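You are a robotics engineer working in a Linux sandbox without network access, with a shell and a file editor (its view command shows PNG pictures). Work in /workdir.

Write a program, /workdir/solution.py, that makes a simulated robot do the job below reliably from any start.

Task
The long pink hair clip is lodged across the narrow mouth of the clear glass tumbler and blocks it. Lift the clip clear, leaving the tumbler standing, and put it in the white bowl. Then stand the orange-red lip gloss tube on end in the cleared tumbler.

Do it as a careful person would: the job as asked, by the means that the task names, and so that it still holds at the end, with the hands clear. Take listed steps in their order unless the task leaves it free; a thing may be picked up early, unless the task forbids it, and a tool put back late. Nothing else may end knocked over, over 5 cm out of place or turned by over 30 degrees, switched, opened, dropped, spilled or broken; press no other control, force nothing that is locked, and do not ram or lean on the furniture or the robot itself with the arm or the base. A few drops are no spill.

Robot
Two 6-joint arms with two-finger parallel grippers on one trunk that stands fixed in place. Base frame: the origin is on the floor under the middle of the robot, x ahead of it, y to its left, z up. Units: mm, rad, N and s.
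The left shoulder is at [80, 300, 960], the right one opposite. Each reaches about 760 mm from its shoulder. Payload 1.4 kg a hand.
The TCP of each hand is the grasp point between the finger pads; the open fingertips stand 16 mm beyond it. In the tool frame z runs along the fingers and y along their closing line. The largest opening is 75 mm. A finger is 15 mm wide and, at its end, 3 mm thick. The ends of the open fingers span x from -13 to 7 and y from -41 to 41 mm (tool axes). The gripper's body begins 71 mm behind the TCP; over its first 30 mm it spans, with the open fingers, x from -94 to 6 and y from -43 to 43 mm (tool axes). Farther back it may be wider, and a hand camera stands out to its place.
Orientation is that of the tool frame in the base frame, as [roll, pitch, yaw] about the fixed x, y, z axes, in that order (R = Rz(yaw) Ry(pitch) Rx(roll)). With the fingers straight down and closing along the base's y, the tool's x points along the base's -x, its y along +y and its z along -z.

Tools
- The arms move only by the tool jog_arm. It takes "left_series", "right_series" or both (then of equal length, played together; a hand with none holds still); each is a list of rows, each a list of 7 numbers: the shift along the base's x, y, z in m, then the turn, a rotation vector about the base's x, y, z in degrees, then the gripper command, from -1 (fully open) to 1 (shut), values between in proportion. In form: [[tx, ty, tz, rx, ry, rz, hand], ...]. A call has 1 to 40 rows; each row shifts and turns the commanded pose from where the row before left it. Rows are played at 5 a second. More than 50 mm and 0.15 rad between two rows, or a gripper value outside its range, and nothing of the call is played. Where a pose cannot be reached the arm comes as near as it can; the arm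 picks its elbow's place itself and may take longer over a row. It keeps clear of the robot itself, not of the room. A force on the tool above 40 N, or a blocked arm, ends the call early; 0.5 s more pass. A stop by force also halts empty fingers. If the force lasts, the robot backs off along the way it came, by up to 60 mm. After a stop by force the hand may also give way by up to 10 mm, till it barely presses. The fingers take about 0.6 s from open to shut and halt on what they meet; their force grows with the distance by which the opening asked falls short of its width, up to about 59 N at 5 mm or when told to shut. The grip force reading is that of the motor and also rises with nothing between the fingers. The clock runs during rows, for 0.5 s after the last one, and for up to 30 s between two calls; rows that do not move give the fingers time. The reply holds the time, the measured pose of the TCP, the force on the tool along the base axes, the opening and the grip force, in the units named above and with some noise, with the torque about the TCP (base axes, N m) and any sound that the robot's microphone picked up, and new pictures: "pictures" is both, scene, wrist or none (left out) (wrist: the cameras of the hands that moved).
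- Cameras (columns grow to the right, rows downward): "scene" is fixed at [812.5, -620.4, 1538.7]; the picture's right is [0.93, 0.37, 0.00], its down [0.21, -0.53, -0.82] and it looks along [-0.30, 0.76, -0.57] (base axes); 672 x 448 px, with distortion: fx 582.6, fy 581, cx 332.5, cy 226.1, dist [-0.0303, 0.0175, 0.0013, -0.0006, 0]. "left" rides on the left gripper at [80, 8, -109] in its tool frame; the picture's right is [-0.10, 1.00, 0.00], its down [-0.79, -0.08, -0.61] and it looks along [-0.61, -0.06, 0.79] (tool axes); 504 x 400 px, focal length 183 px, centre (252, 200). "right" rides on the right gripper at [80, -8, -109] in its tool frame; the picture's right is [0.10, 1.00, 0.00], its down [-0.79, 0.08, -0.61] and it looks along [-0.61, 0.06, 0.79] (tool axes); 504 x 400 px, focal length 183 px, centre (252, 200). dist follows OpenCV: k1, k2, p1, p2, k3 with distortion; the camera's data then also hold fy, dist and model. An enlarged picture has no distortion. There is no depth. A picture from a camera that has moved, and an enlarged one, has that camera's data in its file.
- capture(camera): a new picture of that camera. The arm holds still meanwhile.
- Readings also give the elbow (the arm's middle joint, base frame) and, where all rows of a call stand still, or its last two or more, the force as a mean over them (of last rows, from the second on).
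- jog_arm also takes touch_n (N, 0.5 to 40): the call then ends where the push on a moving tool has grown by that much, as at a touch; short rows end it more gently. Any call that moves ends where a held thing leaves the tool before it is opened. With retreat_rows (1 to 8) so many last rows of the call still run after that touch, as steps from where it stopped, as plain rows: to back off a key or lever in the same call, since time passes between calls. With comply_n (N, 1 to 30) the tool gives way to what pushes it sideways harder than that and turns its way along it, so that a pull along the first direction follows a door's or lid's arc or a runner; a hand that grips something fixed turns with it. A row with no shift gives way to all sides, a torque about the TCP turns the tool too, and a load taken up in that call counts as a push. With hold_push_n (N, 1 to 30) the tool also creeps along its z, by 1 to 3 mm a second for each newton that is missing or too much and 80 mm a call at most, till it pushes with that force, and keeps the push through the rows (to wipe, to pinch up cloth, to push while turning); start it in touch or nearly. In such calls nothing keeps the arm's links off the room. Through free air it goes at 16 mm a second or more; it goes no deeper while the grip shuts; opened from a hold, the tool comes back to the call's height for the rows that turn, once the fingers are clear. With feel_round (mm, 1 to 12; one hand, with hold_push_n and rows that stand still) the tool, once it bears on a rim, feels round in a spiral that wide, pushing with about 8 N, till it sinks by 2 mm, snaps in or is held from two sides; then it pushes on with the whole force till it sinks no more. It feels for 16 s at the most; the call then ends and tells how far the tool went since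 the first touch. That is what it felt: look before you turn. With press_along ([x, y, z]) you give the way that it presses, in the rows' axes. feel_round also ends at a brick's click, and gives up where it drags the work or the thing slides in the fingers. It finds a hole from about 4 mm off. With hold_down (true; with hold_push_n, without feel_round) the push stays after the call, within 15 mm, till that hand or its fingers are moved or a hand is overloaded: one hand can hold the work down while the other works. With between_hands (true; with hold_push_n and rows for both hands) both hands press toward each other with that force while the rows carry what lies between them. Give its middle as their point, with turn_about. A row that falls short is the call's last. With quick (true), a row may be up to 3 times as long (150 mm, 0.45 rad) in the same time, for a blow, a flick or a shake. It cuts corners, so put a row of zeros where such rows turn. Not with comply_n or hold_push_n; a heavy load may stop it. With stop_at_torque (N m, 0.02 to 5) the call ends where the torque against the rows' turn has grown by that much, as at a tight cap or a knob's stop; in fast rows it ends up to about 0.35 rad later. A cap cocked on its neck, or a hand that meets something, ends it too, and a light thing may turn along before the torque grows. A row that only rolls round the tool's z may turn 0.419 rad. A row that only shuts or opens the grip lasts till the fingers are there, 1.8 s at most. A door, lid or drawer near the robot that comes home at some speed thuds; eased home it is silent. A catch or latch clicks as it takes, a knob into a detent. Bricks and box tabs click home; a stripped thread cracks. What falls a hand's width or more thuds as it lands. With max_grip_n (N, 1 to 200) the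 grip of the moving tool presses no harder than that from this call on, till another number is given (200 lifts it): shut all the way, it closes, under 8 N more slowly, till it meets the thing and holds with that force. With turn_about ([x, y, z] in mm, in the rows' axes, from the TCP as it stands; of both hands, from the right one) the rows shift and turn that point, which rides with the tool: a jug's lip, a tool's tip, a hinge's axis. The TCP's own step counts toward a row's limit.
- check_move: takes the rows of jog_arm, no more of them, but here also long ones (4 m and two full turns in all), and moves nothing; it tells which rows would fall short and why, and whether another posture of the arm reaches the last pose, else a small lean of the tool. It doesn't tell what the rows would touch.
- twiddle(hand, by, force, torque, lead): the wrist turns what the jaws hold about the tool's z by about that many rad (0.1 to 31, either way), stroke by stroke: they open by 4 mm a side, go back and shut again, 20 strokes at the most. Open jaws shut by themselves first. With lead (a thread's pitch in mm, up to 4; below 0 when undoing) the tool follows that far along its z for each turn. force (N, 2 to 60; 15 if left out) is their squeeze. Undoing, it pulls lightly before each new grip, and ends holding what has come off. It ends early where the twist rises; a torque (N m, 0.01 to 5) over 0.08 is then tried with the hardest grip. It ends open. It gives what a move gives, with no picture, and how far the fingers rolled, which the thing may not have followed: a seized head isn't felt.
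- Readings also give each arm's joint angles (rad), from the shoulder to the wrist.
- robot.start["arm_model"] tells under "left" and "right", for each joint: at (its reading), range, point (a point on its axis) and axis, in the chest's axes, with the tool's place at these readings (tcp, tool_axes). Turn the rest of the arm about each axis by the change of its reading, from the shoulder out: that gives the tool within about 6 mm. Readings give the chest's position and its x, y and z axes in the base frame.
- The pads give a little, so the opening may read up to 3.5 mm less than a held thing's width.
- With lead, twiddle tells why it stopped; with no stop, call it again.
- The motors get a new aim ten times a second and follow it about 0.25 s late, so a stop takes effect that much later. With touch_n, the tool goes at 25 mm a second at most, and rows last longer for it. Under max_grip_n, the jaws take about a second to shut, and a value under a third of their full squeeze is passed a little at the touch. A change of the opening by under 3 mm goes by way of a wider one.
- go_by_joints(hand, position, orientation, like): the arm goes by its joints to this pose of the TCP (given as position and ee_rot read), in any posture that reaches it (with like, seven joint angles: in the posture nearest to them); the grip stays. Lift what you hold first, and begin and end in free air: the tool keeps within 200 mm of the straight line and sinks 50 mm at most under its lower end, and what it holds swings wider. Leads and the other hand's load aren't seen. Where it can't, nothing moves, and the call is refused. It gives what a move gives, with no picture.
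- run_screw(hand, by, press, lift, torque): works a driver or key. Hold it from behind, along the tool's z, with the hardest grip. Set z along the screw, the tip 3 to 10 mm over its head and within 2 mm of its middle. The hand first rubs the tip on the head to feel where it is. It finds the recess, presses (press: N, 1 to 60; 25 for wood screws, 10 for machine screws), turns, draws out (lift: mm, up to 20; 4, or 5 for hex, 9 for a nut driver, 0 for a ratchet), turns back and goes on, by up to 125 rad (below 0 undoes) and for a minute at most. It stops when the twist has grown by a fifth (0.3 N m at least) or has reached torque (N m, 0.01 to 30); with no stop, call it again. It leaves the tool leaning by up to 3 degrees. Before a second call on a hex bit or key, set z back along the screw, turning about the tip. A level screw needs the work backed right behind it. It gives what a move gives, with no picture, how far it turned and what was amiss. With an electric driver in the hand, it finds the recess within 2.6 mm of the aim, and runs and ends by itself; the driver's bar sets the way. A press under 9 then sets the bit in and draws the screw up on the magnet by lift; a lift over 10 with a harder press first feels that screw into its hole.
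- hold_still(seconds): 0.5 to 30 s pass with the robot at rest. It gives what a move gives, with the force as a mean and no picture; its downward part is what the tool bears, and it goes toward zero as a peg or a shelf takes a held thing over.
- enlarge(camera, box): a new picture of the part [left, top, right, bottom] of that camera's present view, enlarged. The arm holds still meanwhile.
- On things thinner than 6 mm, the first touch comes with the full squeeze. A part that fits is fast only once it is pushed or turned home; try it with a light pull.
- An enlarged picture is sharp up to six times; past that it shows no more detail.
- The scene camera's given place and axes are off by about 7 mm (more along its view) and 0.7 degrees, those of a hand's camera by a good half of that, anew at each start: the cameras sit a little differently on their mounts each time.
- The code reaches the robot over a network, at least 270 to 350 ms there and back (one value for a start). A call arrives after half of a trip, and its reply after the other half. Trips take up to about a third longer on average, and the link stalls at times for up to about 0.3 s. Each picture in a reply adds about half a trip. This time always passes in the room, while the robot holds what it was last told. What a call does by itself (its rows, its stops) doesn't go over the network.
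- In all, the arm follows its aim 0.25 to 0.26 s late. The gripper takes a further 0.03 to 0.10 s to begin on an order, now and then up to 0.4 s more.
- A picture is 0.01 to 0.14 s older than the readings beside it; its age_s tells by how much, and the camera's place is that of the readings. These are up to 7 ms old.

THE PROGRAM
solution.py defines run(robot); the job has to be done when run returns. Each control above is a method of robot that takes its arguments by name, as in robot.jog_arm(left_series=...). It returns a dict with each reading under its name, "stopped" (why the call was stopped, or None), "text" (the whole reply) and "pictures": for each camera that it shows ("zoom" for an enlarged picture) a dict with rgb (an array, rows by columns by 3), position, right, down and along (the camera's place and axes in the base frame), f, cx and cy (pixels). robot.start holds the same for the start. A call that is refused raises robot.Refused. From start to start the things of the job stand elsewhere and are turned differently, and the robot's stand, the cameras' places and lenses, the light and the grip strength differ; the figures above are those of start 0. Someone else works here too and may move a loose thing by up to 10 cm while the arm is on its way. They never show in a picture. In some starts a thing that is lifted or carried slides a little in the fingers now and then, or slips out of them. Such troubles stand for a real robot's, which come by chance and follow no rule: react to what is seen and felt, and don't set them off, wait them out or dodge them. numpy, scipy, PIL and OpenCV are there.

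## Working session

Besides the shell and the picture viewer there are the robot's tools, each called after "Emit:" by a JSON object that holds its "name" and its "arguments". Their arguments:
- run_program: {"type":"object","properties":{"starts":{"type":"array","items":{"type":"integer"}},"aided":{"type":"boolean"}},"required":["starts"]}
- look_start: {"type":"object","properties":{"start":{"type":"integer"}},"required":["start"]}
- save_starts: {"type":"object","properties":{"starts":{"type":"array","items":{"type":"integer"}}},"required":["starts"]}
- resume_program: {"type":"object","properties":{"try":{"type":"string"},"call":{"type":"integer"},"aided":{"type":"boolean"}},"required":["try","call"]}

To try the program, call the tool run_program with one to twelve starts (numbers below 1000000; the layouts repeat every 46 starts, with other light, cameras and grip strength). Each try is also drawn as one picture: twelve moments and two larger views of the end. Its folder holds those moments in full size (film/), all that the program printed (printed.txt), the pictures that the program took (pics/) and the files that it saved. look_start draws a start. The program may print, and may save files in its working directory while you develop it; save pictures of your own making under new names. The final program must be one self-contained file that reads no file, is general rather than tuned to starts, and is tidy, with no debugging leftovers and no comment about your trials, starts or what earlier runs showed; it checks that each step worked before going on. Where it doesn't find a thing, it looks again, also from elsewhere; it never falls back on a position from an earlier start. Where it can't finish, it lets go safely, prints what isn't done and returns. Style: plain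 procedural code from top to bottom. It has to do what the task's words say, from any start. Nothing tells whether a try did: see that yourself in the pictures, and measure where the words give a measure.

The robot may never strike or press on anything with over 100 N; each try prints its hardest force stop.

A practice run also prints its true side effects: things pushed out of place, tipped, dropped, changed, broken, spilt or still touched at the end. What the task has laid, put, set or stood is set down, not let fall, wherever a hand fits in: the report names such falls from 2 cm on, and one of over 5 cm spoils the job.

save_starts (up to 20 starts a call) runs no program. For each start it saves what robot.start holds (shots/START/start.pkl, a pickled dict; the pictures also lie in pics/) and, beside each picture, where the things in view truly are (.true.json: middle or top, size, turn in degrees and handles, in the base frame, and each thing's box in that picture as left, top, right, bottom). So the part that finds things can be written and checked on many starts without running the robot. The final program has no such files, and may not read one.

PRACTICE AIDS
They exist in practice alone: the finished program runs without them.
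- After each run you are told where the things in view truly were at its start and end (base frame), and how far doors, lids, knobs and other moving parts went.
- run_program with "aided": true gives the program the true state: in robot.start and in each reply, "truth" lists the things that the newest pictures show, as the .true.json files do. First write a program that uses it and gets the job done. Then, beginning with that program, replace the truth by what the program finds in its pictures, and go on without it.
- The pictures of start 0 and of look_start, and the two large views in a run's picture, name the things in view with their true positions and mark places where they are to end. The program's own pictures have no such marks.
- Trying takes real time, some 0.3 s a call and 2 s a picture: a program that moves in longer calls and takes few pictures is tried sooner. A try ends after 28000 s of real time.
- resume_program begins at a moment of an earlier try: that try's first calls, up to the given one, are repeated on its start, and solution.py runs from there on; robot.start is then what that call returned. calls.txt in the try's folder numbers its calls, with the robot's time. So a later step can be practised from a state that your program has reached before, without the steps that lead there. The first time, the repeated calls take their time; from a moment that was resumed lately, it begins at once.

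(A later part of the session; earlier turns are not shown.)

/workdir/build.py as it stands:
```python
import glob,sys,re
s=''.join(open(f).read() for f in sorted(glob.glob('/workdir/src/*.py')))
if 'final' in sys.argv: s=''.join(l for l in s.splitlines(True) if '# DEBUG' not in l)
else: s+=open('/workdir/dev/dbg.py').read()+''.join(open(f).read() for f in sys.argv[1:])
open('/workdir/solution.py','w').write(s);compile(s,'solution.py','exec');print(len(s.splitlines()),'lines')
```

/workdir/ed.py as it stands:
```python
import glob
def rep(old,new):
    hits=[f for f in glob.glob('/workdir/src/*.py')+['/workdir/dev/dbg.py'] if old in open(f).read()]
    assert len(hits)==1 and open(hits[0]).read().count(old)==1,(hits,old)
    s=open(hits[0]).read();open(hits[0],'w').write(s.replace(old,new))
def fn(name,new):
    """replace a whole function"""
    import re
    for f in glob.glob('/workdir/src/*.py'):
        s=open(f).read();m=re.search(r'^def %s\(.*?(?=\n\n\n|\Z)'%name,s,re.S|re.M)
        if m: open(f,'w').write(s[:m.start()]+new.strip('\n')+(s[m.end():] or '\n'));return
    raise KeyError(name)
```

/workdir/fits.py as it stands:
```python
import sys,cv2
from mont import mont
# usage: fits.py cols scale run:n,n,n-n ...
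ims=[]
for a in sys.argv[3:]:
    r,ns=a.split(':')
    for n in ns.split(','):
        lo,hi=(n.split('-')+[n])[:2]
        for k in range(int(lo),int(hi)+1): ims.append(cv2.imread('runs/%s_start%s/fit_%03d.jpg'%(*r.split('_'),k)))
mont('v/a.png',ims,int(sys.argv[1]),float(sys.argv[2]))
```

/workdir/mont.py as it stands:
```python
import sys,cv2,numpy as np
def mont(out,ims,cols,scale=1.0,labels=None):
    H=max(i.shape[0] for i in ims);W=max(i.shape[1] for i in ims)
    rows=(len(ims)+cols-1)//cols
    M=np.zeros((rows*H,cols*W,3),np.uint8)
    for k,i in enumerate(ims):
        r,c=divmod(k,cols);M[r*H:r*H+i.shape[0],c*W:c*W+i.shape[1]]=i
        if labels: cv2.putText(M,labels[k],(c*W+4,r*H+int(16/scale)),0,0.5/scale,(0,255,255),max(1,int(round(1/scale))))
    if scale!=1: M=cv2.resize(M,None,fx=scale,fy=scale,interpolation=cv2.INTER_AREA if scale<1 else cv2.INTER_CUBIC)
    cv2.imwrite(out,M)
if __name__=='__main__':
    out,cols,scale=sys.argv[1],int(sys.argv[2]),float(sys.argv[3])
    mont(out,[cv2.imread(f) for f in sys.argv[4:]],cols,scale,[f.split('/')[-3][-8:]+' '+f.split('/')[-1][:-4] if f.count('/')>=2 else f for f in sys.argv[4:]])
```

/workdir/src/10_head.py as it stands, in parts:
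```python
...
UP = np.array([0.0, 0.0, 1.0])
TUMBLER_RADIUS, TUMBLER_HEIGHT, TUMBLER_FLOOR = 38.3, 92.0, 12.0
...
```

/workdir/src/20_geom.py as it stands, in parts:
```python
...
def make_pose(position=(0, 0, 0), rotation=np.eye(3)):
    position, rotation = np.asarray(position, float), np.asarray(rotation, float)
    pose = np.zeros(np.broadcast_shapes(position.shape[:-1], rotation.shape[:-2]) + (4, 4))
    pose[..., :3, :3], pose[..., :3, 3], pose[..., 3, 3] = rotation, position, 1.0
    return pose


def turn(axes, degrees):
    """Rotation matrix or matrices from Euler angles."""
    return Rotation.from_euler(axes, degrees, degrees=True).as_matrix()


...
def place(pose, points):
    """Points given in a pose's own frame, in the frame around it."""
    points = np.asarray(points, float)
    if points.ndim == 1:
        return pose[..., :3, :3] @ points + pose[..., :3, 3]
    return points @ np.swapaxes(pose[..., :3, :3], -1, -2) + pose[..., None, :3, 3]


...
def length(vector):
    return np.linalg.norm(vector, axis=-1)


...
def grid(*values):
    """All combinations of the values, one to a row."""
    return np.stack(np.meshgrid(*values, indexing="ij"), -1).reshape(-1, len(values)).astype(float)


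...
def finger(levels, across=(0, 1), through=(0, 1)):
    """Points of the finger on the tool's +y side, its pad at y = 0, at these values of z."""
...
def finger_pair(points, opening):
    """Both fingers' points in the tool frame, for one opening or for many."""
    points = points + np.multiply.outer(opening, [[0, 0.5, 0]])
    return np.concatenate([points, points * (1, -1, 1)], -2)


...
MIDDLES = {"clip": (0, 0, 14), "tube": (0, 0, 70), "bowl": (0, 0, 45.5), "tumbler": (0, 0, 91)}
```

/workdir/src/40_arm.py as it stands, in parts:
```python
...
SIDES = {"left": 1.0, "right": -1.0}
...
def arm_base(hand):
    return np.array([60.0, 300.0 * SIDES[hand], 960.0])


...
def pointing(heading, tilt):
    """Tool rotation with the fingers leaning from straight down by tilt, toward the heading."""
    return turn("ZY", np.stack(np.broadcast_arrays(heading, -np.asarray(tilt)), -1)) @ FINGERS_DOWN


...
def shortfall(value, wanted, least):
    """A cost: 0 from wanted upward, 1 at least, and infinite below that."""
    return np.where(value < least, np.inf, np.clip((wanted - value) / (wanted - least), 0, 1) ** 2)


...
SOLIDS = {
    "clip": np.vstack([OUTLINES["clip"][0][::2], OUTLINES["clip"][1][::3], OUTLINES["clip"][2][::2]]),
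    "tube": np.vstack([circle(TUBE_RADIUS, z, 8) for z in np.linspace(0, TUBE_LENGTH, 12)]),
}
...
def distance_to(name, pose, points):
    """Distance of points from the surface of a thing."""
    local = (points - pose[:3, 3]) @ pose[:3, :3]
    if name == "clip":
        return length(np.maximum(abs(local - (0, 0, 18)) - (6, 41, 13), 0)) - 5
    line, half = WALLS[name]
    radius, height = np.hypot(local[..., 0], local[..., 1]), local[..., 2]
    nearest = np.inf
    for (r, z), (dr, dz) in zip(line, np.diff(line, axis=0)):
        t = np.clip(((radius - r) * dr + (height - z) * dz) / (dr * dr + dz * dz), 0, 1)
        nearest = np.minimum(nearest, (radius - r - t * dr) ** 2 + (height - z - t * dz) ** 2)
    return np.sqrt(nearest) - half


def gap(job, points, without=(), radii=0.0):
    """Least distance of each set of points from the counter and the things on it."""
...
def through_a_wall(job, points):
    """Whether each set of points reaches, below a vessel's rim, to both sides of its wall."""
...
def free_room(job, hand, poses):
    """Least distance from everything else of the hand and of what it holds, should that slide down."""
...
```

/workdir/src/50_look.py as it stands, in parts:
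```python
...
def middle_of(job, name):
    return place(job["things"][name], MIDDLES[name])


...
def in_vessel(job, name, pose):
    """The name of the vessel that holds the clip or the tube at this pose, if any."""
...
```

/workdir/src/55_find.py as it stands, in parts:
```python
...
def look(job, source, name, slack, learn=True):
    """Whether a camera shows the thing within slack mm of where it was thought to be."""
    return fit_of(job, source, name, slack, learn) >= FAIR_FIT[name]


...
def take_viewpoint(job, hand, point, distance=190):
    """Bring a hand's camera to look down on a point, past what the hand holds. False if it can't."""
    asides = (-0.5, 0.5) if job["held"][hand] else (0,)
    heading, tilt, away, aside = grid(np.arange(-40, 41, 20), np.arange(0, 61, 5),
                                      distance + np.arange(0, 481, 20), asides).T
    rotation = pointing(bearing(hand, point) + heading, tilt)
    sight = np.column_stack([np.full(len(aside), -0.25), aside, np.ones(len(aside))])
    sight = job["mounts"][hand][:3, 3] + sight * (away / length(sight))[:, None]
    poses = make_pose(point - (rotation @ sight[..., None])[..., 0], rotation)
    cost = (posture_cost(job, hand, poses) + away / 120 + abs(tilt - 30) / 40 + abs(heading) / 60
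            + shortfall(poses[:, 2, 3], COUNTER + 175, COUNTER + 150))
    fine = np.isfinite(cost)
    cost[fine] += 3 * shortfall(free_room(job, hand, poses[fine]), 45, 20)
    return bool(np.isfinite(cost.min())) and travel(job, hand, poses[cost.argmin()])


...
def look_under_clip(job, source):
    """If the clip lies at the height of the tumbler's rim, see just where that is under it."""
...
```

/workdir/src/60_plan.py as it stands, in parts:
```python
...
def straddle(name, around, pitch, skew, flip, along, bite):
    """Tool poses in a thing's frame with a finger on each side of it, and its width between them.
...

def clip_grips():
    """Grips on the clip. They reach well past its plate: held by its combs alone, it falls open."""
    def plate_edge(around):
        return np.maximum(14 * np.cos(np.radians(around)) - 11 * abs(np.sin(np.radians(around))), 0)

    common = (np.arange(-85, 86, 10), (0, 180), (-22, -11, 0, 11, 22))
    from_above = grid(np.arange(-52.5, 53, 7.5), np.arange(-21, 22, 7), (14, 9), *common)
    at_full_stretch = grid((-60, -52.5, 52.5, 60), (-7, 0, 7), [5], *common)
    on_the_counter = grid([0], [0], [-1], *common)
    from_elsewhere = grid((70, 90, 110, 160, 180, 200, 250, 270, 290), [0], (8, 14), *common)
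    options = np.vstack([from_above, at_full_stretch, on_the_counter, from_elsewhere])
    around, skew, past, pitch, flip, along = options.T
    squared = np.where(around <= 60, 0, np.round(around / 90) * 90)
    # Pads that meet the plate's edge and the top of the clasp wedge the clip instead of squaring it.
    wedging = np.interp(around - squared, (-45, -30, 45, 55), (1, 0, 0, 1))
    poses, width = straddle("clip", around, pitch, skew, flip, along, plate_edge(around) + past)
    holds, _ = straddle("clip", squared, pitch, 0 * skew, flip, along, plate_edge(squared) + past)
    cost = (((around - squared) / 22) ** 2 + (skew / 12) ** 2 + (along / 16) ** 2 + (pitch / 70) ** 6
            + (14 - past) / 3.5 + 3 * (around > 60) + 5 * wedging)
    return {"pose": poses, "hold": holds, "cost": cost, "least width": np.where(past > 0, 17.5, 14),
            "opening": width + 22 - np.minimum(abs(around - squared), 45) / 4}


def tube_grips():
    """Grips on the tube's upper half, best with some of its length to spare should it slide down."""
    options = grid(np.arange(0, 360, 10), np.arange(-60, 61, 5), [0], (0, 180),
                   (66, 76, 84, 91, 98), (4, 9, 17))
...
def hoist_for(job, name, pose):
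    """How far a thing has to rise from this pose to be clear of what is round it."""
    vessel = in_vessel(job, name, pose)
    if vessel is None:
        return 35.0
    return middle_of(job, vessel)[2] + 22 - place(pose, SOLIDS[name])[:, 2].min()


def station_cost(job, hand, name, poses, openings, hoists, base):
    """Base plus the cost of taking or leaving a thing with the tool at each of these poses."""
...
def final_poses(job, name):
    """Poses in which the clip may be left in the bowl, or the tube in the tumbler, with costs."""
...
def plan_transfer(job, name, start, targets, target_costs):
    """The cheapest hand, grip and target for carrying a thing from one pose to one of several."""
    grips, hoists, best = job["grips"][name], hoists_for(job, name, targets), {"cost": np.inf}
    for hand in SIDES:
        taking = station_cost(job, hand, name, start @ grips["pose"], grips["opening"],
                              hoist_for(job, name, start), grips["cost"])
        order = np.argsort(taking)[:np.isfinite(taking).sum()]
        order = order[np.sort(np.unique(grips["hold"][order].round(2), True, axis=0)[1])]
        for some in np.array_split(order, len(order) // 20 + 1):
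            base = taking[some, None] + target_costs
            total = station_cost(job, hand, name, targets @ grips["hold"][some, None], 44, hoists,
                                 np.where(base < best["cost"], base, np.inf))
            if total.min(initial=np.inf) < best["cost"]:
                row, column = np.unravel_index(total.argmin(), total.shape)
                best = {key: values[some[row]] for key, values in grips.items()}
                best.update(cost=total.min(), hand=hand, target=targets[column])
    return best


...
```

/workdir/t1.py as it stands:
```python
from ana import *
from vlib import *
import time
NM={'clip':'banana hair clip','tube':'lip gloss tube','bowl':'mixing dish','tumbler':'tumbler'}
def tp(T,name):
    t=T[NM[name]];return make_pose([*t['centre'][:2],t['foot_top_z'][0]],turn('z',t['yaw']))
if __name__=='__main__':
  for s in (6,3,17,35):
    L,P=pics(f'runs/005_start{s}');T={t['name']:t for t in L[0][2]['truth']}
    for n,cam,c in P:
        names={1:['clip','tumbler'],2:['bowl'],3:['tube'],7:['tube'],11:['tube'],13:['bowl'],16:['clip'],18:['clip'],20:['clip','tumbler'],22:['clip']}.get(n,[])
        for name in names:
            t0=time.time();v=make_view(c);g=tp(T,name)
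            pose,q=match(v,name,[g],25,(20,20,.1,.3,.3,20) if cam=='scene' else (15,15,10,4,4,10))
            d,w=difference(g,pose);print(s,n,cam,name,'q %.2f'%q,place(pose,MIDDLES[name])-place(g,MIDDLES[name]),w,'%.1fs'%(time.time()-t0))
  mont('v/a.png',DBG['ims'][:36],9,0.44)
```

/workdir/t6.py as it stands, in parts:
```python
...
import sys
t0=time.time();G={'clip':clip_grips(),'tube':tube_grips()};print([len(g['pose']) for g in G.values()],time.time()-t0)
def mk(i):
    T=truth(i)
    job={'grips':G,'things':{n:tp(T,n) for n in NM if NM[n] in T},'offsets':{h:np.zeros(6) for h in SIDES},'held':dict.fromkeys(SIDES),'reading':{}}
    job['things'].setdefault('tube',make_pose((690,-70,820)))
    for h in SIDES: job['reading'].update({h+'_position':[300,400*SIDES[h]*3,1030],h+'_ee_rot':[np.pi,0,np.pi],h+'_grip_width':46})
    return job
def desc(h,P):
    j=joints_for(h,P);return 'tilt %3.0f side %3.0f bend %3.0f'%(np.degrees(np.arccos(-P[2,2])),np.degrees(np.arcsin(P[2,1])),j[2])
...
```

```bash
cd /workdir && python3 fits.py 3 0.8 013_11:30,34,36 013_14:30,34,36 && for s in 17 22 23 19 18 25; do echo == $s; cut -c1-150 runs/013_start$s/debug.txt | grep -v "  down" | grep -v "poor fit" | grep -A9 DROPPED; cat runs/013_start$s/printed.txt; done
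```

```text
== 17
[37 58s] DROPPED C
[41 62s] released 21 at [503. 153. 966.] lean 33.9 err [-91.8 -42.6 136.4] true tilt 112 foot 814.0 dyaw -131
[45 69s] fit 22 left bowl 0.98 at [729. 198. 842.] lean 0.0 err [-3.1 -5.8 -0.5] true tilt 0 foot 820.0
[46 69s] pink share left 0.00 at [502. 152. 966.] lean 33.9 err [-93.2 -43.8 136.4] true tilt 112 foot 814.0 dyaw -131
[50 75s] fit 27 left clip 0.89 at [593. 188. 828.] lean 108.9 err [-2.2 -7.7 -1.6] true tilt 112 foot 814.0 dyaw -9
[54 80s] fit 32 left clip 0.65 at [576. 191. 849.] lean 86.9 err [-18.9  -5.3  19.3] true tilt 112 foot 814.0 dyaw -116
[54 80s] PLAN clip left bowl 12.09 open 55 [ 2. 22. 15.] tilt 25 side 23 bend 25 | tilt 64 side 42 bend 52 [724. 183. 865.] [23. 40.]
[56 85s] fit 33 left bowl 0.98 at [728. 197. 842.] lean 0.0 err [-3.8 -6.7 -0.8] true tilt 0 foot 820.0
[58 88s] fit 34 left clip 0.70 at [573. 187. 851.] lean 85.7 err [-21.7  -8.9  21.4] true tilt 112 foot 814.0 dyaw -141
[58 88s] PLAN clip left bowl 10.77 open 55 [ 2. 22. 15.] tilt 26 side 24 bend 38 | tilt 64 side 42 bend 48 [721. 183. 865.] [23. 40.]
The clip has slipped out of the fingers.
Something keeps the fingers from getting round the clip.
Stopping: neither hand can take the clip and reach the bowl with it.
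Not done: the hair clip is not in the bowl.
Not done: the lip gloss tube does not stand in the tumbler.
== 22
[35 64s] DROPPED B2
[39 67s] released 19 at [ 540.  252. 1000.] lean 73.2 err [-37.8   7.  121.6] true tilt 87 foot 832.0 dyaw -3
[43 77s] fit 20 left bowl 0.98 at [521.  44. 843.] lean 0.0 err [-9.1 -0.8  0.4] true tilt 0 foot 820.0
[44 77s] pink share left 0.00 at [ 539.  251. 1000.] lean 73.2 err [-38.8   6.2 121.6] true tilt 87 foot 832.0 dyaw -3
[48 82s] fit 33 left clip 0.75 at [564. 249. 880.] lean 82.3 err [-14.3   3.9   2.1] true tilt 87 foot 832.0 dyaw 167
[50 90s] fit 34 left clip 0.78 at [557. 249. 883.] lean 80.8 err [-20.6   3.6   5.3] true tilt 87 foot 832.0 dyaw 166
[50 90s] PLAN clip left bowl 10.66 open 40 [  0. -22.   2.] tilt 38 side -6 bend 69 | tilt 63 side 50 bend 110 [512.  40. 877.] [ 50. -40.]
[52 95s] fit 35 left bowl 0.98 at [520.  45. 843.] lean 0.0 err [-10.   -0.2  -0. ] true tilt 0 foot 820.0
[54 99s] fit 36 left clip 0.77 at [555. 248. 885.] lean 79.8 err [-23.1   2.9   6.9] true tilt 87 foot 832.0 dyaw 167
[54 99s] PLAN clip left bowl 11.30 open 40 [  0. -22.   2.] tilt 37 side -6 bend 68 | tilt 63 side 50 bend 110 [511.  40. 877.] [ 50. -40.]
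The clip has slipped out of the fingers.
The hair clip lies in the bowl and the lip gloss tube stands in the tumbler.
== 23
[36 55s] DROPPED C2
[40 59s] released 16 at [ 633.  306. 1011.] lean 4.5 err [-134.8   56.1  181.5] true tilt 112 foot 814.0 dyaw 46
[45 68s] fit 17 left bowl 0.99 at [514. 149. 843.] lean 0.0 err [-2.  -5.5  0. ] true tilt 0 foot 820.0
[46 68s] pink share left 0.00 at [ 632.  306. 1011.] lean 4.5 err [-136.    56.   181.5] true tilt 112 foot 814.0 dyaw 46
[50 72s] fit 22 left clip 0.91 at [753. 250. 844.] lean 107.2 err [-15.    0.3  13.9] true tilt 112 foot 814.0 dyaw 29
[52 78s] fit 23 left clip 0.92 at [754. 243. 839.] lean 108.9 err [-14.5  -6.6   9.3] true tilt 112 foot 814.0 dyaw 25
[52 78s] PLAN clip left bowl 18.82 open 51 [12. 19. 12.] tilt 50 side 46 bend 34 | tilt 27 side 0 bend 61 [514. 138. 857.] [  0. -12.]
[54 83s] fit 24 left bowl 0.99 at [513. 149. 843.] lean 0.0 err [-3.  -5.7  0.2] true tilt 0 foot 820.0
[56 87s] fit 25 left clip 0.87 at [755. 247. 838.] lean 110.6 err [-13.1  -3.    8. ] true tilt 112 foot 814.0 dyaw 23
The clip has slipped out of the fingers.
Stopping: neither hand can take the clip and reach the bowl with it.
Not done: the hair clip is not in the bowl.
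Not done: the lip gloss tube does not stand in the tumbler.
== 19
The tumbler is not seen where it stood; looking for it.
The hair clip lies in the bowl and the lip gloss tube stands in the tumbler.
== 18
[78 112s] DROPPED D
[82 116s] released 35 at [664. -97. 915.] lean 21.4 err [-26.7 -31.6  81.3] true tilt 90 foot 815.0
[89 123s] fit 39 scene tube 0.77 at [691. -60. 844.] lean 103.9 err [-0.5  5.3  9.6] true tilt 90 foot 815.0
[91 127s] fit 40 left tube 0.89 at [691. -66. 835.] lean 95.9 err [-0.4 -0.9  1.4] true tilt 90 foot 815.0
[93 131s] fit 41 left tumbler 0.95 at [627. 252. 866.] lean 0.0 err [ 0.3 -2.9  0.4] true tilt 0 foot 820.0
[95 135s] fit 42 left tube 0.91 at [692. -73. 830.] lean 92.2 err [ 1.  -8.2 -3.7] true tilt 90 foot 815.0
[99 143s] mount right [  85.8   -7.8 -107.1] 0.83
[101 148s] fit 44 right tumbler 0.89 at [629. 254. 866.] lean 0.0 err [ 1.7 -0.8  0.1] true tilt 0 foot 820.0
[103 151s] fit 45 right tube 0.98 at [691. -70. 831.] lean 91.6 err [-0.3 -4.7 -3.1] true tilt 90 foot 815.0
The tube has slipped out of the fingers.
Stopping: neither hand can take the tube and reach the tumbler with it.
Not done: the lip gloss tube does not stand in the tumbler.
== 25
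[74 112s] DROPPED D2
[78 116s] released 34 at [727. -22. 905.] lean 19.1 err [-6.7 -5.4 72.4] true tilt 90 foot 816.0
[84 124s] fit 38 left tube 0.67 at [743. -25. 827.] lean 93.0 err [ 9.2 -8.1 -5.6] true tilt 90 foot 816.0
[86 128s] fit 39 left tube 0.88 at [738. -24. 830.] lean 91.9 err [ 4.  -6.8 -3.3] true tilt 90 foot 816.0
[88 133s] fit 40 left tumbler 0.86 at [569. 324. 865.] lean 0.0 err [-4.7 -1.2 -0.9] true tilt 0 foot 820.0
[90 137s] fit 41 left tube 0.98 at [734. -27. 829.] lean 91.4 err [-0.2 -9.6 -4.3] true tilt 90 foot 816.0
[94 146s] mount right [  79.2  -10.9 -101.9] 0.85
[96 151s] fit 43 right tumbler 0.84 at [568. 324. 866.] lean 0.0 err [-5.6 -0.7 -0.4] true tilt 0 foot 820.0
[98 155s] fit 44 right tube 0.98 at [733. -21. 826.] lean 90.5 err [-0.7 -4.4 -6.5] true tilt 90 foot 816.0
The tube has slipped out of the fingers.
Stopping: neither hand can take the tube and reach the tumbler with it.
Not done: the lip gloss tube does not stand in the tumbler.
```

View /workdir/v/a.png

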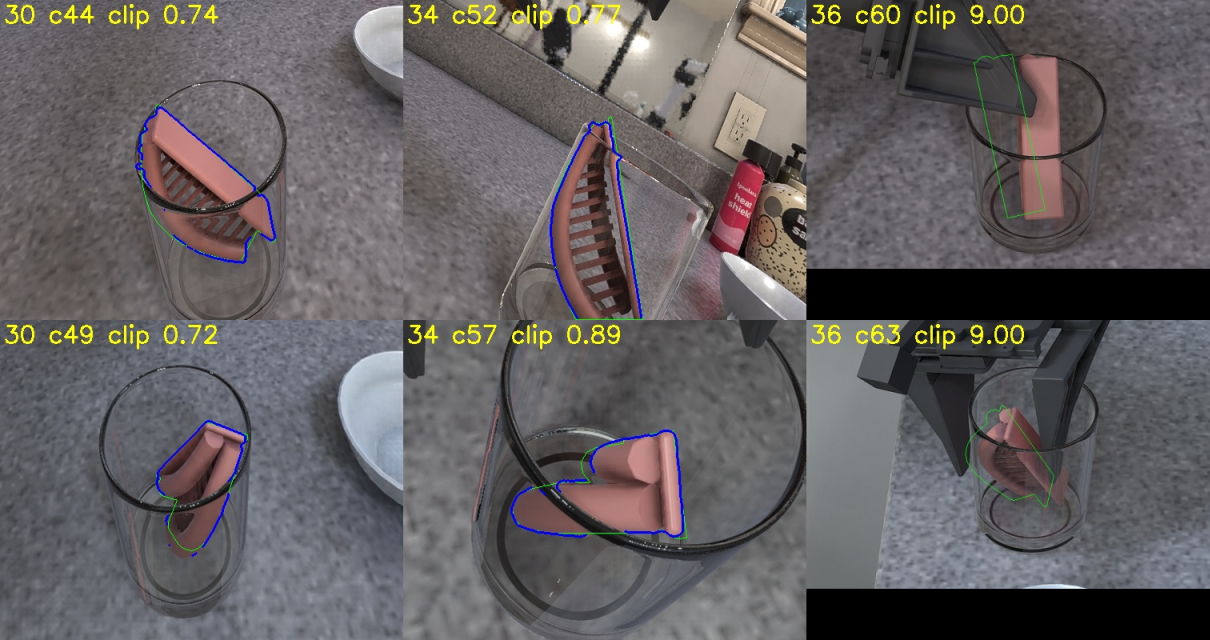

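```bash
cd /workdir && cat > /tmp/e.py <<'EOF'
from ed import *
rep('''    options = np.vstack([from_above, at_full_stretch, on_the_counter, from_elsewhere])
''','''    by_an_end = [grid((0, 90, 180, 270), [0], (4, 9), end * np.arange(55, 116, 10), (0, 180),
                      -end * np.array((33, 42, 50))) for end in (-1, 1)]
    options = np.vstack([from_above, at_full_stretch, on_the_counter, from_elsewhere, *by_an_end])
''')
EOF
PYTHONPATH=/workdir python3 /tmp/e.py && python3 build.py && cat > /tmp/a.py <<'EOF'
from t6 import *
np.set_printoptions(suppress=True,precision=2,linewidth=150)
for around in (0,90,180):
  for pitch in (-85,85):
    p,w=straddle('clip',*np.array([[around,pitch,0,0,42,20.]]).T)
    print(around,pitch,p[0,:3,3],'z',p[0,:3,2],'x',p[0,:3,0],w)
EOF
PYTHONPATH=/workdir python3 /tmp/a.py
```

```text
1650 linesTraceback (most recent call last):
  File "/tmp/a.py", line 1, in <module>
    from t6 import *
  File "/workdir/t6.py", line 1, in <module>
    from t1 import *
  File "/workdir/t1.py", line 1, in <module>
    from ana import *
  File "/workdir/ana.py", line 1, in <module>
    import numpy as np,cv2,json,pickle
ModuleNotFoundError: No module named 'cv2'
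```

```bash
cd /workdir && echo $PYTHONPATH; cp /tmp/a.py tmp_a.py && python3 tmp_a.py
```

```text
[44052, 27000] 1.2221848964691162
0 -85 [ 0.   42.   -1.16] z [ 0.   -1.   -0.09] x [-0.   -0.09  1.  ] [21.8]
0 85 [ 0.   42.    2.32] z [ 0.    1.   -0.09] x [-0.   -0.09 -1.  ] [21.8]
90 -85 [-15.16  42.     8.18] z [-0.09 -1.   -0.  ] x [ 1.   -0.09  0.  ] [15.76]
90 85 [-11.68  42.    19.04] z [-0.09  1.   -0.  ] x [-1.   -0.09  0.  ] [37.47]
180 -85 [ 4.14 42.   29.16] z [-0.   -1.    0.09] x [ 0.   -0.09 -1.  ] [8.68]
180 85 [ 0.   42.   25.68] z [-0.    1.    0.09] x [ 0.   -0.09  1.  ] [21.8]
```

```bash
cd /workdir && cat > /tmp/e.py <<'EOF'
from ed import *
fn('clip_grips','''
def clip_grips():
    """Grips on the clip. They reach well past its plate: held by its combs alone, it falls open."""
    def plate_edge(around):
        return np.maximum(14 * np.cos(np.radians(around)) - 11 * abs(np.sin(np.radians(around))), 0)

    common = (np.arange(-85, 86, 10), (0, 180), (-22, -11, 0, 11, 22))
    from_above = grid(np.arange(-52.5, 53, 7.5), np.arange(-21, 22, 7), (14, 9), *common)
    at_full_stretch = grid((-60, -52.5, 52.5, 60), (-7, 0, 7), [5], *common)
    on_the_counter = grid([0], [0], [-1], *common)
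    from_elsewhere = grid((70, 90, 110, 160, 180, 200, 250, 270, 290), [0], (8, 14), *common)
    by_an_end = [grid(np.arange(-30, 31, 15), np.arange(-28, 29, 14), [3], end * np.arange(25, 156, 10),
                      (0, 180), -end * np.array((33, 41, 49))) for end in (-1, 1)]
    options = np.vstack([from_above, at_full_stretch, on_the_counter, from_elsewhere, *by_an_end])
    around, skew, past, pitch, flip, along = options.T
    squared = np.where(around <= 60, 0, np.round(around / 90) * 90)
    # Pads that meet the plate's edge and the top of the clasp wedge the clip instead of squaring it.
    wedging = np.interp(around - squared, (-45, -30, 45, 55), (1, 0, 0, 1))
    poses, width = straddle("clip", around, pitch, skew, flip, along, plate_edge(around) + past)
    holds, _ = straddle("clip", squared, pitch, 0 * skew, flip, along, plate_edge(squared) + past)
    cost = (((around - squared) / 22) ** 2 + (skew / 12) ** 2 + (along / 16) ** 2 + (14 - past) / 3.5
            + (np.minimum(abs(pitch), 85) / 70) ** 6 + 3 * (around > 60) + 5 * wedging)
    play = np.where(abs(along) > 30, 11, 22 - np.minimum(abs(around - squared), 45) / 4)
    return {"pose": poses, "hold": holds, "cost": cost, "least width": np.where(past > 0, 17.5, 14),
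            "opening": width + play}
''')
rep('''    for hand in SIDES:
        taking = station_cost(job, hand, name, start @ grips["pose"], grips["opening"],
                              hoist_for(job, name, start), grips["cost"])
''','''    costs = grips["cost"]
    if in_vessel(job, name, start):
        fingers = place(start @ grips["pose"], finger_pair(finger((15.5, 6, -4)), grips["opening"]))
        costs = np.where(through_a_wall(job, fingers - UP * 7), np.inf, costs)
    for hand in SIDES:
        taking = station_cost(job, hand, name, start @ grips["pose"], grips["opening"],
                              hoist_for(job, name, start), costs)
''')
rep('''        if name == "clip":
            look_under_clip(job, hand)
''','''        holder = in_vessel(job, name, job["things"][name])
        if holder and look(job, hand, holder, 28):
            look(job, hand, name, 28)
        elif name == "clip":
            look_under_clip(job, hand)
''')
EOF
python3 /tmp/e.py && python3 build.py && cat > t7.py <<'EOF'
from t6 import *
rng=np.random.default_rng(1)
def dropped(job):
    """clip slanting inside the tumbler"""
    T=job['things']['tumbler']
    for _ in range(200):
        R=turn('ZXY',(rng.uniform(0,360),rng.choice([-1,1])*rng.uniform(50,85),rng.choice([0,180,90,-90,135,-135])+rng.normal()*10))
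        pts=(SOLIDS['clip']-MIDDLES['clip'])@R.T
        z=T[2,3]+TUMBLER_FLOOR+1-pts[:,2].min()
        offs=grid(np.arange(-24,25,2),np.arange(-24,25,2),[0])+(*T[:2,3],z)
        P=pts+offs[:,None]
        d=distance_to('tumbler',T,P)+10*(P[...,2]<T[2,3]+TUMBLER_FLOOR+3)
        ok=~through_a_wall(job,P)&(d.min(1)>0)
        top=np.where(P[...,2]>z+15,d,99).min(1)
        ok&=top<1.5
        if ok.any(): return make_pose(offs[rng.choice(np.flatnonzero(ok))]-R@MIDDLES['clip'],R)
for i in map(int,sys.argv[1:]):
    job=mk(i);name='clip';st=job['things'][name]=dropped(job)
    t0=time.time();p=plan_transfer(job,name,st,*final_poses(job,name))
    h=min(SIDES,key=lambda h:length(st[:2,3]-arm_base(h)[:2]))
    head='%d r%.0f top%+.0f'%(i,length(job['things']['tumbler'][:2,3]-arm_base(h)[:2]),place(st,SOLIDS[name])[:,2].max()-912)
    if np.isfinite(p['cost']):
        g=p['pose'];print(head,p['hand'],'%.1f w%.0f'%(p['cost'],p['opening']),g[:3,3].round(),'y',g[:3,1].round(1),desc(p['hand'],st@g),'|',desc(p['hand'],p['target']@p['hold']),'%.0fs'%(time.time()-t0))
    else: print(head,'none')
EOF
python3 t7.py $(seq 0 39)
```

```text
1658 lines
[47580, 27000] 1.334688425064087
0 r656 top+9 none
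1 r575 top+14 left 20.0 w32 [ -3. -49. -11.] y [-1.  -0.   0.3] tilt  55 side  -4 bend  63 | tilt  74 side -50 bend  51 1s
2 r522 top+16 left 21.0 w33 [ -0.  49. -14.] y [1. 0. 0.] tilt  54 side -17 bend  93 | tilt  74 side  50 bend 118 1s
3 r487 top+13 right 21.1 w33 [ 4. 49. 15.] y [-1.   0.   0.3] tilt  79 side -20 bend  62 | tilt  74 side -50 bend  32 1s
4 r550 top+14 left 19.5 w33 [  0. -49. -14.] y [-1. -0.  0.] tilt  59 side  -3 bend  67 | tilt  74 side -50 bend  41 1s
5 r476 top+10 left 16.7 w33 [  0.  33. -14.] y [1. 0. 0.] tilt  31 side   1 bend  60 | tilt  74 side  50 bend  85 1s
6 r452 top+15 left 18.4 w32 [  4. -49.  15.] y [ 1.  -0.  -0.3] tilt  70 side -12 bend 126 | tilt  20 side  11 bend  47 1s
7 r527 top+13 left 19.9 w33 [-3. 49. 15.] y [-1.   0.  -0.3] tilt  72 side -23 bend 108 | tilt  29 side -23 bend  45 1s
8 r470 top+16 left 22.0 w33 [ -0.  49. -14.] y [1. 0. 0.] tilt  55 side -16 bend 101 | tilt  74 side  50 bend  61 1s
9 r611 top+12 none
10 r671 top+15 none
11 r555 top+9 left 17.1 w39 [ 2. 22. -6.] y [-1.   0.  -0.3] tilt  42 side   4 bend  66 | tilt  50 side -50 bend  54 1s
12 r564 top+14 left 18.6 w33 [ 0. 49. 13.] y [-1.  0. -0.] tilt  67 side -23 bend  66 | tilt  29 side -23 bend  47 1s
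13 r657 top+15 left 17.5 w33 [ -0. -49.  13.] y [ 1. -0. -0.] tilt  73 side  -7 bend  73 | tilt  74 side  50 bend  66 1s
14 r502 top+14 left 15.9 w43 [  3. -22.   1.] y [ 0.9 -0.   0.4] tilt  36 side   5 bend  57 | tilt  54 side  50 bend 100 1s
15 r542 top+11 left 20.5 w32 [  2. -41.  -9.] y [-1.  -0.  -0.3] tilt  37 side -15 bend  63 | tilt  68 side -50 bend  45 1s
16 r737 top+14 none
17 r460 top+14 left 12.0 w39 [ -2. -22.  -2.] y [ 0.9 -0.  -0.4] tilt  28 side   1 bend  74 | tilt  52 side  50 bend  50 1s
18 r569 top+15 left 21.9 w33 [ -0.  49. -14.] y [1. 0. 0.] tilt  66 side -11 bend 100 | tilt  74 side  50 bend  77 1s
19 r525 top+16 left 22.4 w34 [  2.  48. -13.] y [-0.9 -0.2 -0.3] tilt  45 side   2 bend  61 | tilt  74 side  50 bend  31 0s
20 r464 top+15 left 21.7 w37 [-3. 48. -0.] y [1.  0.2 0. ] tilt  31 side  29 bend  84 | tilt  65 side   0 bend  62 1s
21 r472 top+15 left 16.6 w34 [  2. -33.  13.] y [-1.   0.   0.3] tilt  22 side -10 bend  70 | tilt  34 side   0 bend  55 1s
22 r520 top+14 left 22.0 w33 [ -0.  49. -14.] y [1. 0. 0.] tilt  70 side   0 bend 118 | tilt  74 side  50 bend 121 0s
23 r561 top+13 left 26.2 w33 [  0. -49. -14.] y [-1. -0.  0.] tilt  66 side  25 bend  54 | tilt  74 side -50 bend 116 0s
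24 r658 top+15 left 16.9 w36 [  1. -49.  16.] y [ 0.9 -0.2 -0.3] tilt  71 side   5 bend  67 | tilt  29 side  23 bend  49 1s
25 r515 top+16 left 20.4 w33 [ -0.  49. -14.] y [1. 0. 0.] tilt  57 side  -9 bend 101 | tilt  74 side  50 bend 115 1s
26 r605 top+13 none
27 r716 top+9 none
28 r496 top+11 left 27.0 w32 [  9. -50.  -5.] y [-0.8 -0.5 -0.4] tilt  42 side  21 bend  80 | tilt  74 side -50 bend  44 0s
29 r597 top+16 left 21.4 w35 [11. 47. 14.] y [-0.8  0.2  0.5] tilt  80 side  18 bend  75 | tilt  27 side -25 bend  47 1s
30 r613 top+9 none
31 r443 top+14 left 21.4 w45 [ 7. 19. 12.] y [-0.7  0.4  0.7] tilt  39 side   6 bend  78 | tilt  13 side  11 bend  38 1s
32 r701 top+12 left 24.7 w33 [ -0.  49. -14.] y [1. 0. 0.] tilt  68 side  27 bend  58 | tilt  74 side  50 bend 107 0s
33 r601 top+14 left 19.0 w39 [ 9. 31. 15.] y [-0.8  0.2  0.5] tilt  56 side  -7 bend  60 | tilt  29 side  23 bend  47 1s
34 r537 top+15 left 18.1 w36 [ -2. -49.  15.] y [ 1.  -0.   0.3] tilt  68 side  11 bend  93 | tilt  20 side  11 bend  53 1s
35 r602 top+15 left 21.6 w32 [  3. -49. -11.] y [-1.  -0.  -0.3] tilt  66 side -12 bend  56 | tilt  74 side -50 bend  97 1s
36 r621 top+11 none
37 r480 top+15 left 20.7 w33 [  0. -49. -14.] y [-1. -0.  0.] tilt  65 side   6 bend 105 | tilt  74 side -50 bend 104 1s
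38 r471 top+13 left 22.3 w33 [-3. 49. 15.] y [-1.   0.  -0.3] tilt  76 side -22 bend 122 | tilt  74 side -50 bend  56 0s
39 r519 top+15 left 24.4 w34 [10. 47. 14.] y [-0.8  0.2  0.5] tilt  46 side   0 bend  68 | tilt  68 side  50 bend  74 0s
```

```bash
cd /workdir && cat > /tmp/e.py <<'EOF'
from ed import *
fn('clip_grips','''
def clip_grips():
    """Grips on the clip. They reach well past its plate: held by its combs alone, it falls open."""
    def plate_edge(around):
        return np.maximum(14 * np.cos(np.radians(around)) - 11 * abs(np.sin(np.radians(around))), 0)

    common = (np.arange(-85, 86, 10), (0, 180), (-22, -11, 0, 11, 22))
    from_above = grid(np.arange(-52.5, 53, 7.5), np.arange(-21, 22, 7), (14, 9), *common)
    at_full_stretch = grid((-60, -52.5, 52.5, 60), (-7, 0, 7), [5], *common)
    on_the_counter = grid([0], [0], [-1], *common)
    from_elsewhere = grid((70, 90, 110, 160, 180, 200, 250, 270, 290), [0], (8, 14), *common)
    options = np.vstack([from_above, at_full_stretch, on_the_counter, from_elsewhere])
    around, skew, past, pitch, flip, along = options.T
    squared = np.where(around <= 60, 0, np.round(around / 90) * 90)
    # Pads that meet the plate's edge and the top of the clasp wedge the clip instead of squaring it.
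    wedging = np.interp(around - squared, (-45, -30, 45, 55), (1, 0, 0, 1))
    poses, width = straddle("clip", around, pitch, skew, flip, along, plate_edge(around) + past)
    holds, _ = straddle("clip", squared, pitch, 0 * skew, flip, along, plate_edge(squared) + past)
    cost = (((around - squared) / 22) ** 2 + (skew / 12) ** 2 + (along / 16) ** 2 + (pitch / 70) ** 6
            + (14 - past) / 3.5 + 3 * (around > 60) + 5 * wedging)
    grips = {"pose": poses, "hold": holds, "cost": cost, "least width": np.where(past > 0, 17.5, 14),
             "opening": width + 22 - np.minimum(abs(around - squared), 45) / 4}
    return {key: np.concatenate([grips[key], more]) for key, more in clip_pinches().items()}


def clip_pinches():
    """Grips with the fingertips on one end of the clip's plate, should it stand in the tumbler."""
    options = grid((-24, -12, 0, 12, 24), (-24, -12, 0, 12, 24), np.arange(0, 360, 10), (0, 180),
                   (-39, -32, 32, 39))
    options = options[np.sin(np.radians(options[:, 2])) * options[:, 4] <= 0]
    around, skew, pitch, flip, along = options.T
    poses, holds = (make_pose(np.outer(along, (0, 1, 0)) + UP * 3.5,
                              turn("YZX", options[:, :3] * kept) @ pointing(90 + flip, 0))
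                    @ make_pose((1, 0, -8.5)) for kept in ((1, 1, 1), (0, 0, 1)))
    askew = np.hypot(around, skew)
    return {"pose": poses, "hold": holds, "cost": abs(along) / 4 + (askew / 14) ** 2,
            "least width": np.full(len(options), 17.5), "opening": 35 + askew / 4}
''')
EOF
python3 /tmp/e.py && sed -i 's/    around, skew, pitch, flip, along = options.T/    around, skew, _, flip, along = options.T/' src/60_plan.py && python3 build.py && python3 t7.py $(seq 0 19); python3 t6.py clip 0 10 13 16 24 27 32
```

```text
1670 lines
[47080, 27000] 1.2499423027038574
0 r656 top+9 none
1 r575 top+14 left 18.2 w35 [ -0. -39.  -5.] y [-1. -0.  0.] tilt  69 side  -1 bend  56 | tilt  84 side -50 bend  59 1s
2 r522 top+16 left 17.9 w42 [ 1. 47.  2.] y [-0.9  0.2  0.4] tilt  23 side  21 bend  64 | tilt  60 side  -0 bend  61 1s
3 r487 top+13 left 17.7 w39 [-2. 47.  3.] y [ 1.   0.2 -0.2] tilt  35 side  31 bend  97 | tilt  50 side   0 bend  54 1s
4 r550 top+14 left 16.1 w35 [ -0. -42.  -4.] y [-1. -0.  0.] tilt  54 side  -3 bend  62 | tilt  71 side -50 bend  52 1s
5 r476 top+10 left 18.4 w35 [ 0. 34. -5.] y [1. 0. 0.] tilt  36 side   1 bend  64 | tilt  77 side  50 bend  86 1s
6 r452 top+15 left 17.9 w42 [  3. -47.   5.] y [ 0.9  0.2 -0.4] tilt  28 side -23 bend  65 | tilt  40 side  -0 bend  53 1s
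7 r527 top+13 left 24.6 w42 [-4. 41. 11.] y [-0.9 -0.2 -0.4] tilt  82 side -34 bend 108 | tilt  33 side -23 bend  45 1s
8 r470 top+16 left 21.4 w39 [-0. 45. -3.] y [ 1.  -0.2 -0.2] tilt  34 side -24 bend  64 | tilt  61 side  50 bend  59 0s
9 r611 top+12 none
10 r671 top+15 none
11 r555 top+9 left 17.1 w39 [ 2. 22. -6.] y [-1.   0.  -0.3] tilt  42 side   4 bend  66 | tilt  50 side -50 bend  54 1s
12 r564 top+14 left 23.5 w39 [-2. 39. 12.] y [-1.  -0.2 -0.2] tilt  86 side -35 bend  75 | tilt  40 side -23 bend  47 1s
13 r657 top+15 none
14 r502 top+14 left 13.6 w38 [ -2. -47.   5.] y [ 1.  -0.2 -0. ] tilt  22 side  21 bend  66 | tilt  50 side  -0 bend  67 1s
15 r542 top+11 left 19.5 w39 [  2. -35.  -4.] y [-1.  -0.2 -0.2] tilt  41 side  -5 bend  61 | tilt  71 side -50 bend  54 0s
16 r737 top+14 none
17 r460 top+14 left 12.0 w39 [ -2. -22.  -2.] y [ 0.9 -0.  -0.4] tilt  28 side   1 bend  74 | tilt  52 side  50 bend  50 1s
18 r569 top+15 left 23.6 w43 [ 2. 46. -0.] y [ 0.8 -0.4 -0.4] tilt  34 side -34 bend  52 | tilt  60 side   0 bend  58 0s
19 r525 top+16 left 24.4 w41 [ 2. 45. -2.] y [-0.9 -0.  -0.4] tilt  36 side  18 bend  81 | tilt  66 side  50 bend  47 0s
[47080, 27000] 0.8718373775482178
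0 left 6.3 w44 [  0. -11.  14.] skew 0 tilt  65 side   0 bend  42 | tilt  43 side   0 bend  51 [  0. -22.] h43 1s
10 left 7.9 w44 [-0. 11. 12.] skew -0 tilt  75 side   0 bend  28 | tilt  44 side   0 bend  45 [ 0. 31.] h42 1s
13 left 20.9 w50 [-2. -0. 19.] skew 0 tilt  55 side -45 bend  37 | tilt  64 side  28 bend  25 [-28.  22.] h54 1s
16 left 30.8 w47 [ 10. -11.  20.] skew -7 tilt  64 side  52 bend  24 | tilt  54 side  53 bend  32 [-53. -22.] h60 0s
24 left 7.2 w42 [ 4. -0. 15.] skew 0 tilt  49 side  38 bend  35 | tilt  57 side   0 bend  71 [ 0. 22.] h43 1s
27 left 12.6 w42 [ 3. -0. 14.] skew -0 tilt  63 side -37 bend  29 | tilt  43 side   0 bend  47 [ 0. 12.] h51 1s
32 left 13.8 w46 [ 6. -0. 16.] skew -7 tilt  58 side -45 bend  33 | tilt  57 side   0 bend  75 [  0. -22.] h43 2s
```

```bash
cd /workdir && cat > /tmp/e.py <<'EOF'
from ed import *
rep('''    cost[fine] += 3 * shortfall(free_room(job, hand, poses[fine]), 45, 20)
''','''    eyes = place(poses[fine], job["mounts"][hand][:3, 3])
    lines = point + (eyes - point)[:, None] * np.linspace(0.15, 0.8, 14)[:, None]
    aimed_at = [name for name in job["things"] if length((middle_of(job, name) - point)[:2]) < 35]
    cost[fine] += (3 * shortfall(free_room(job, hand, poses[fine]), 45, 20)
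                   + np.clip(1 - gap(job, lines, ("counter", *aimed_at)) / 20, 0, 1))
''')
EOF
python3 /tmp/e.py && python3 build.py dev/drop.py
```

```text
1700 lines
```

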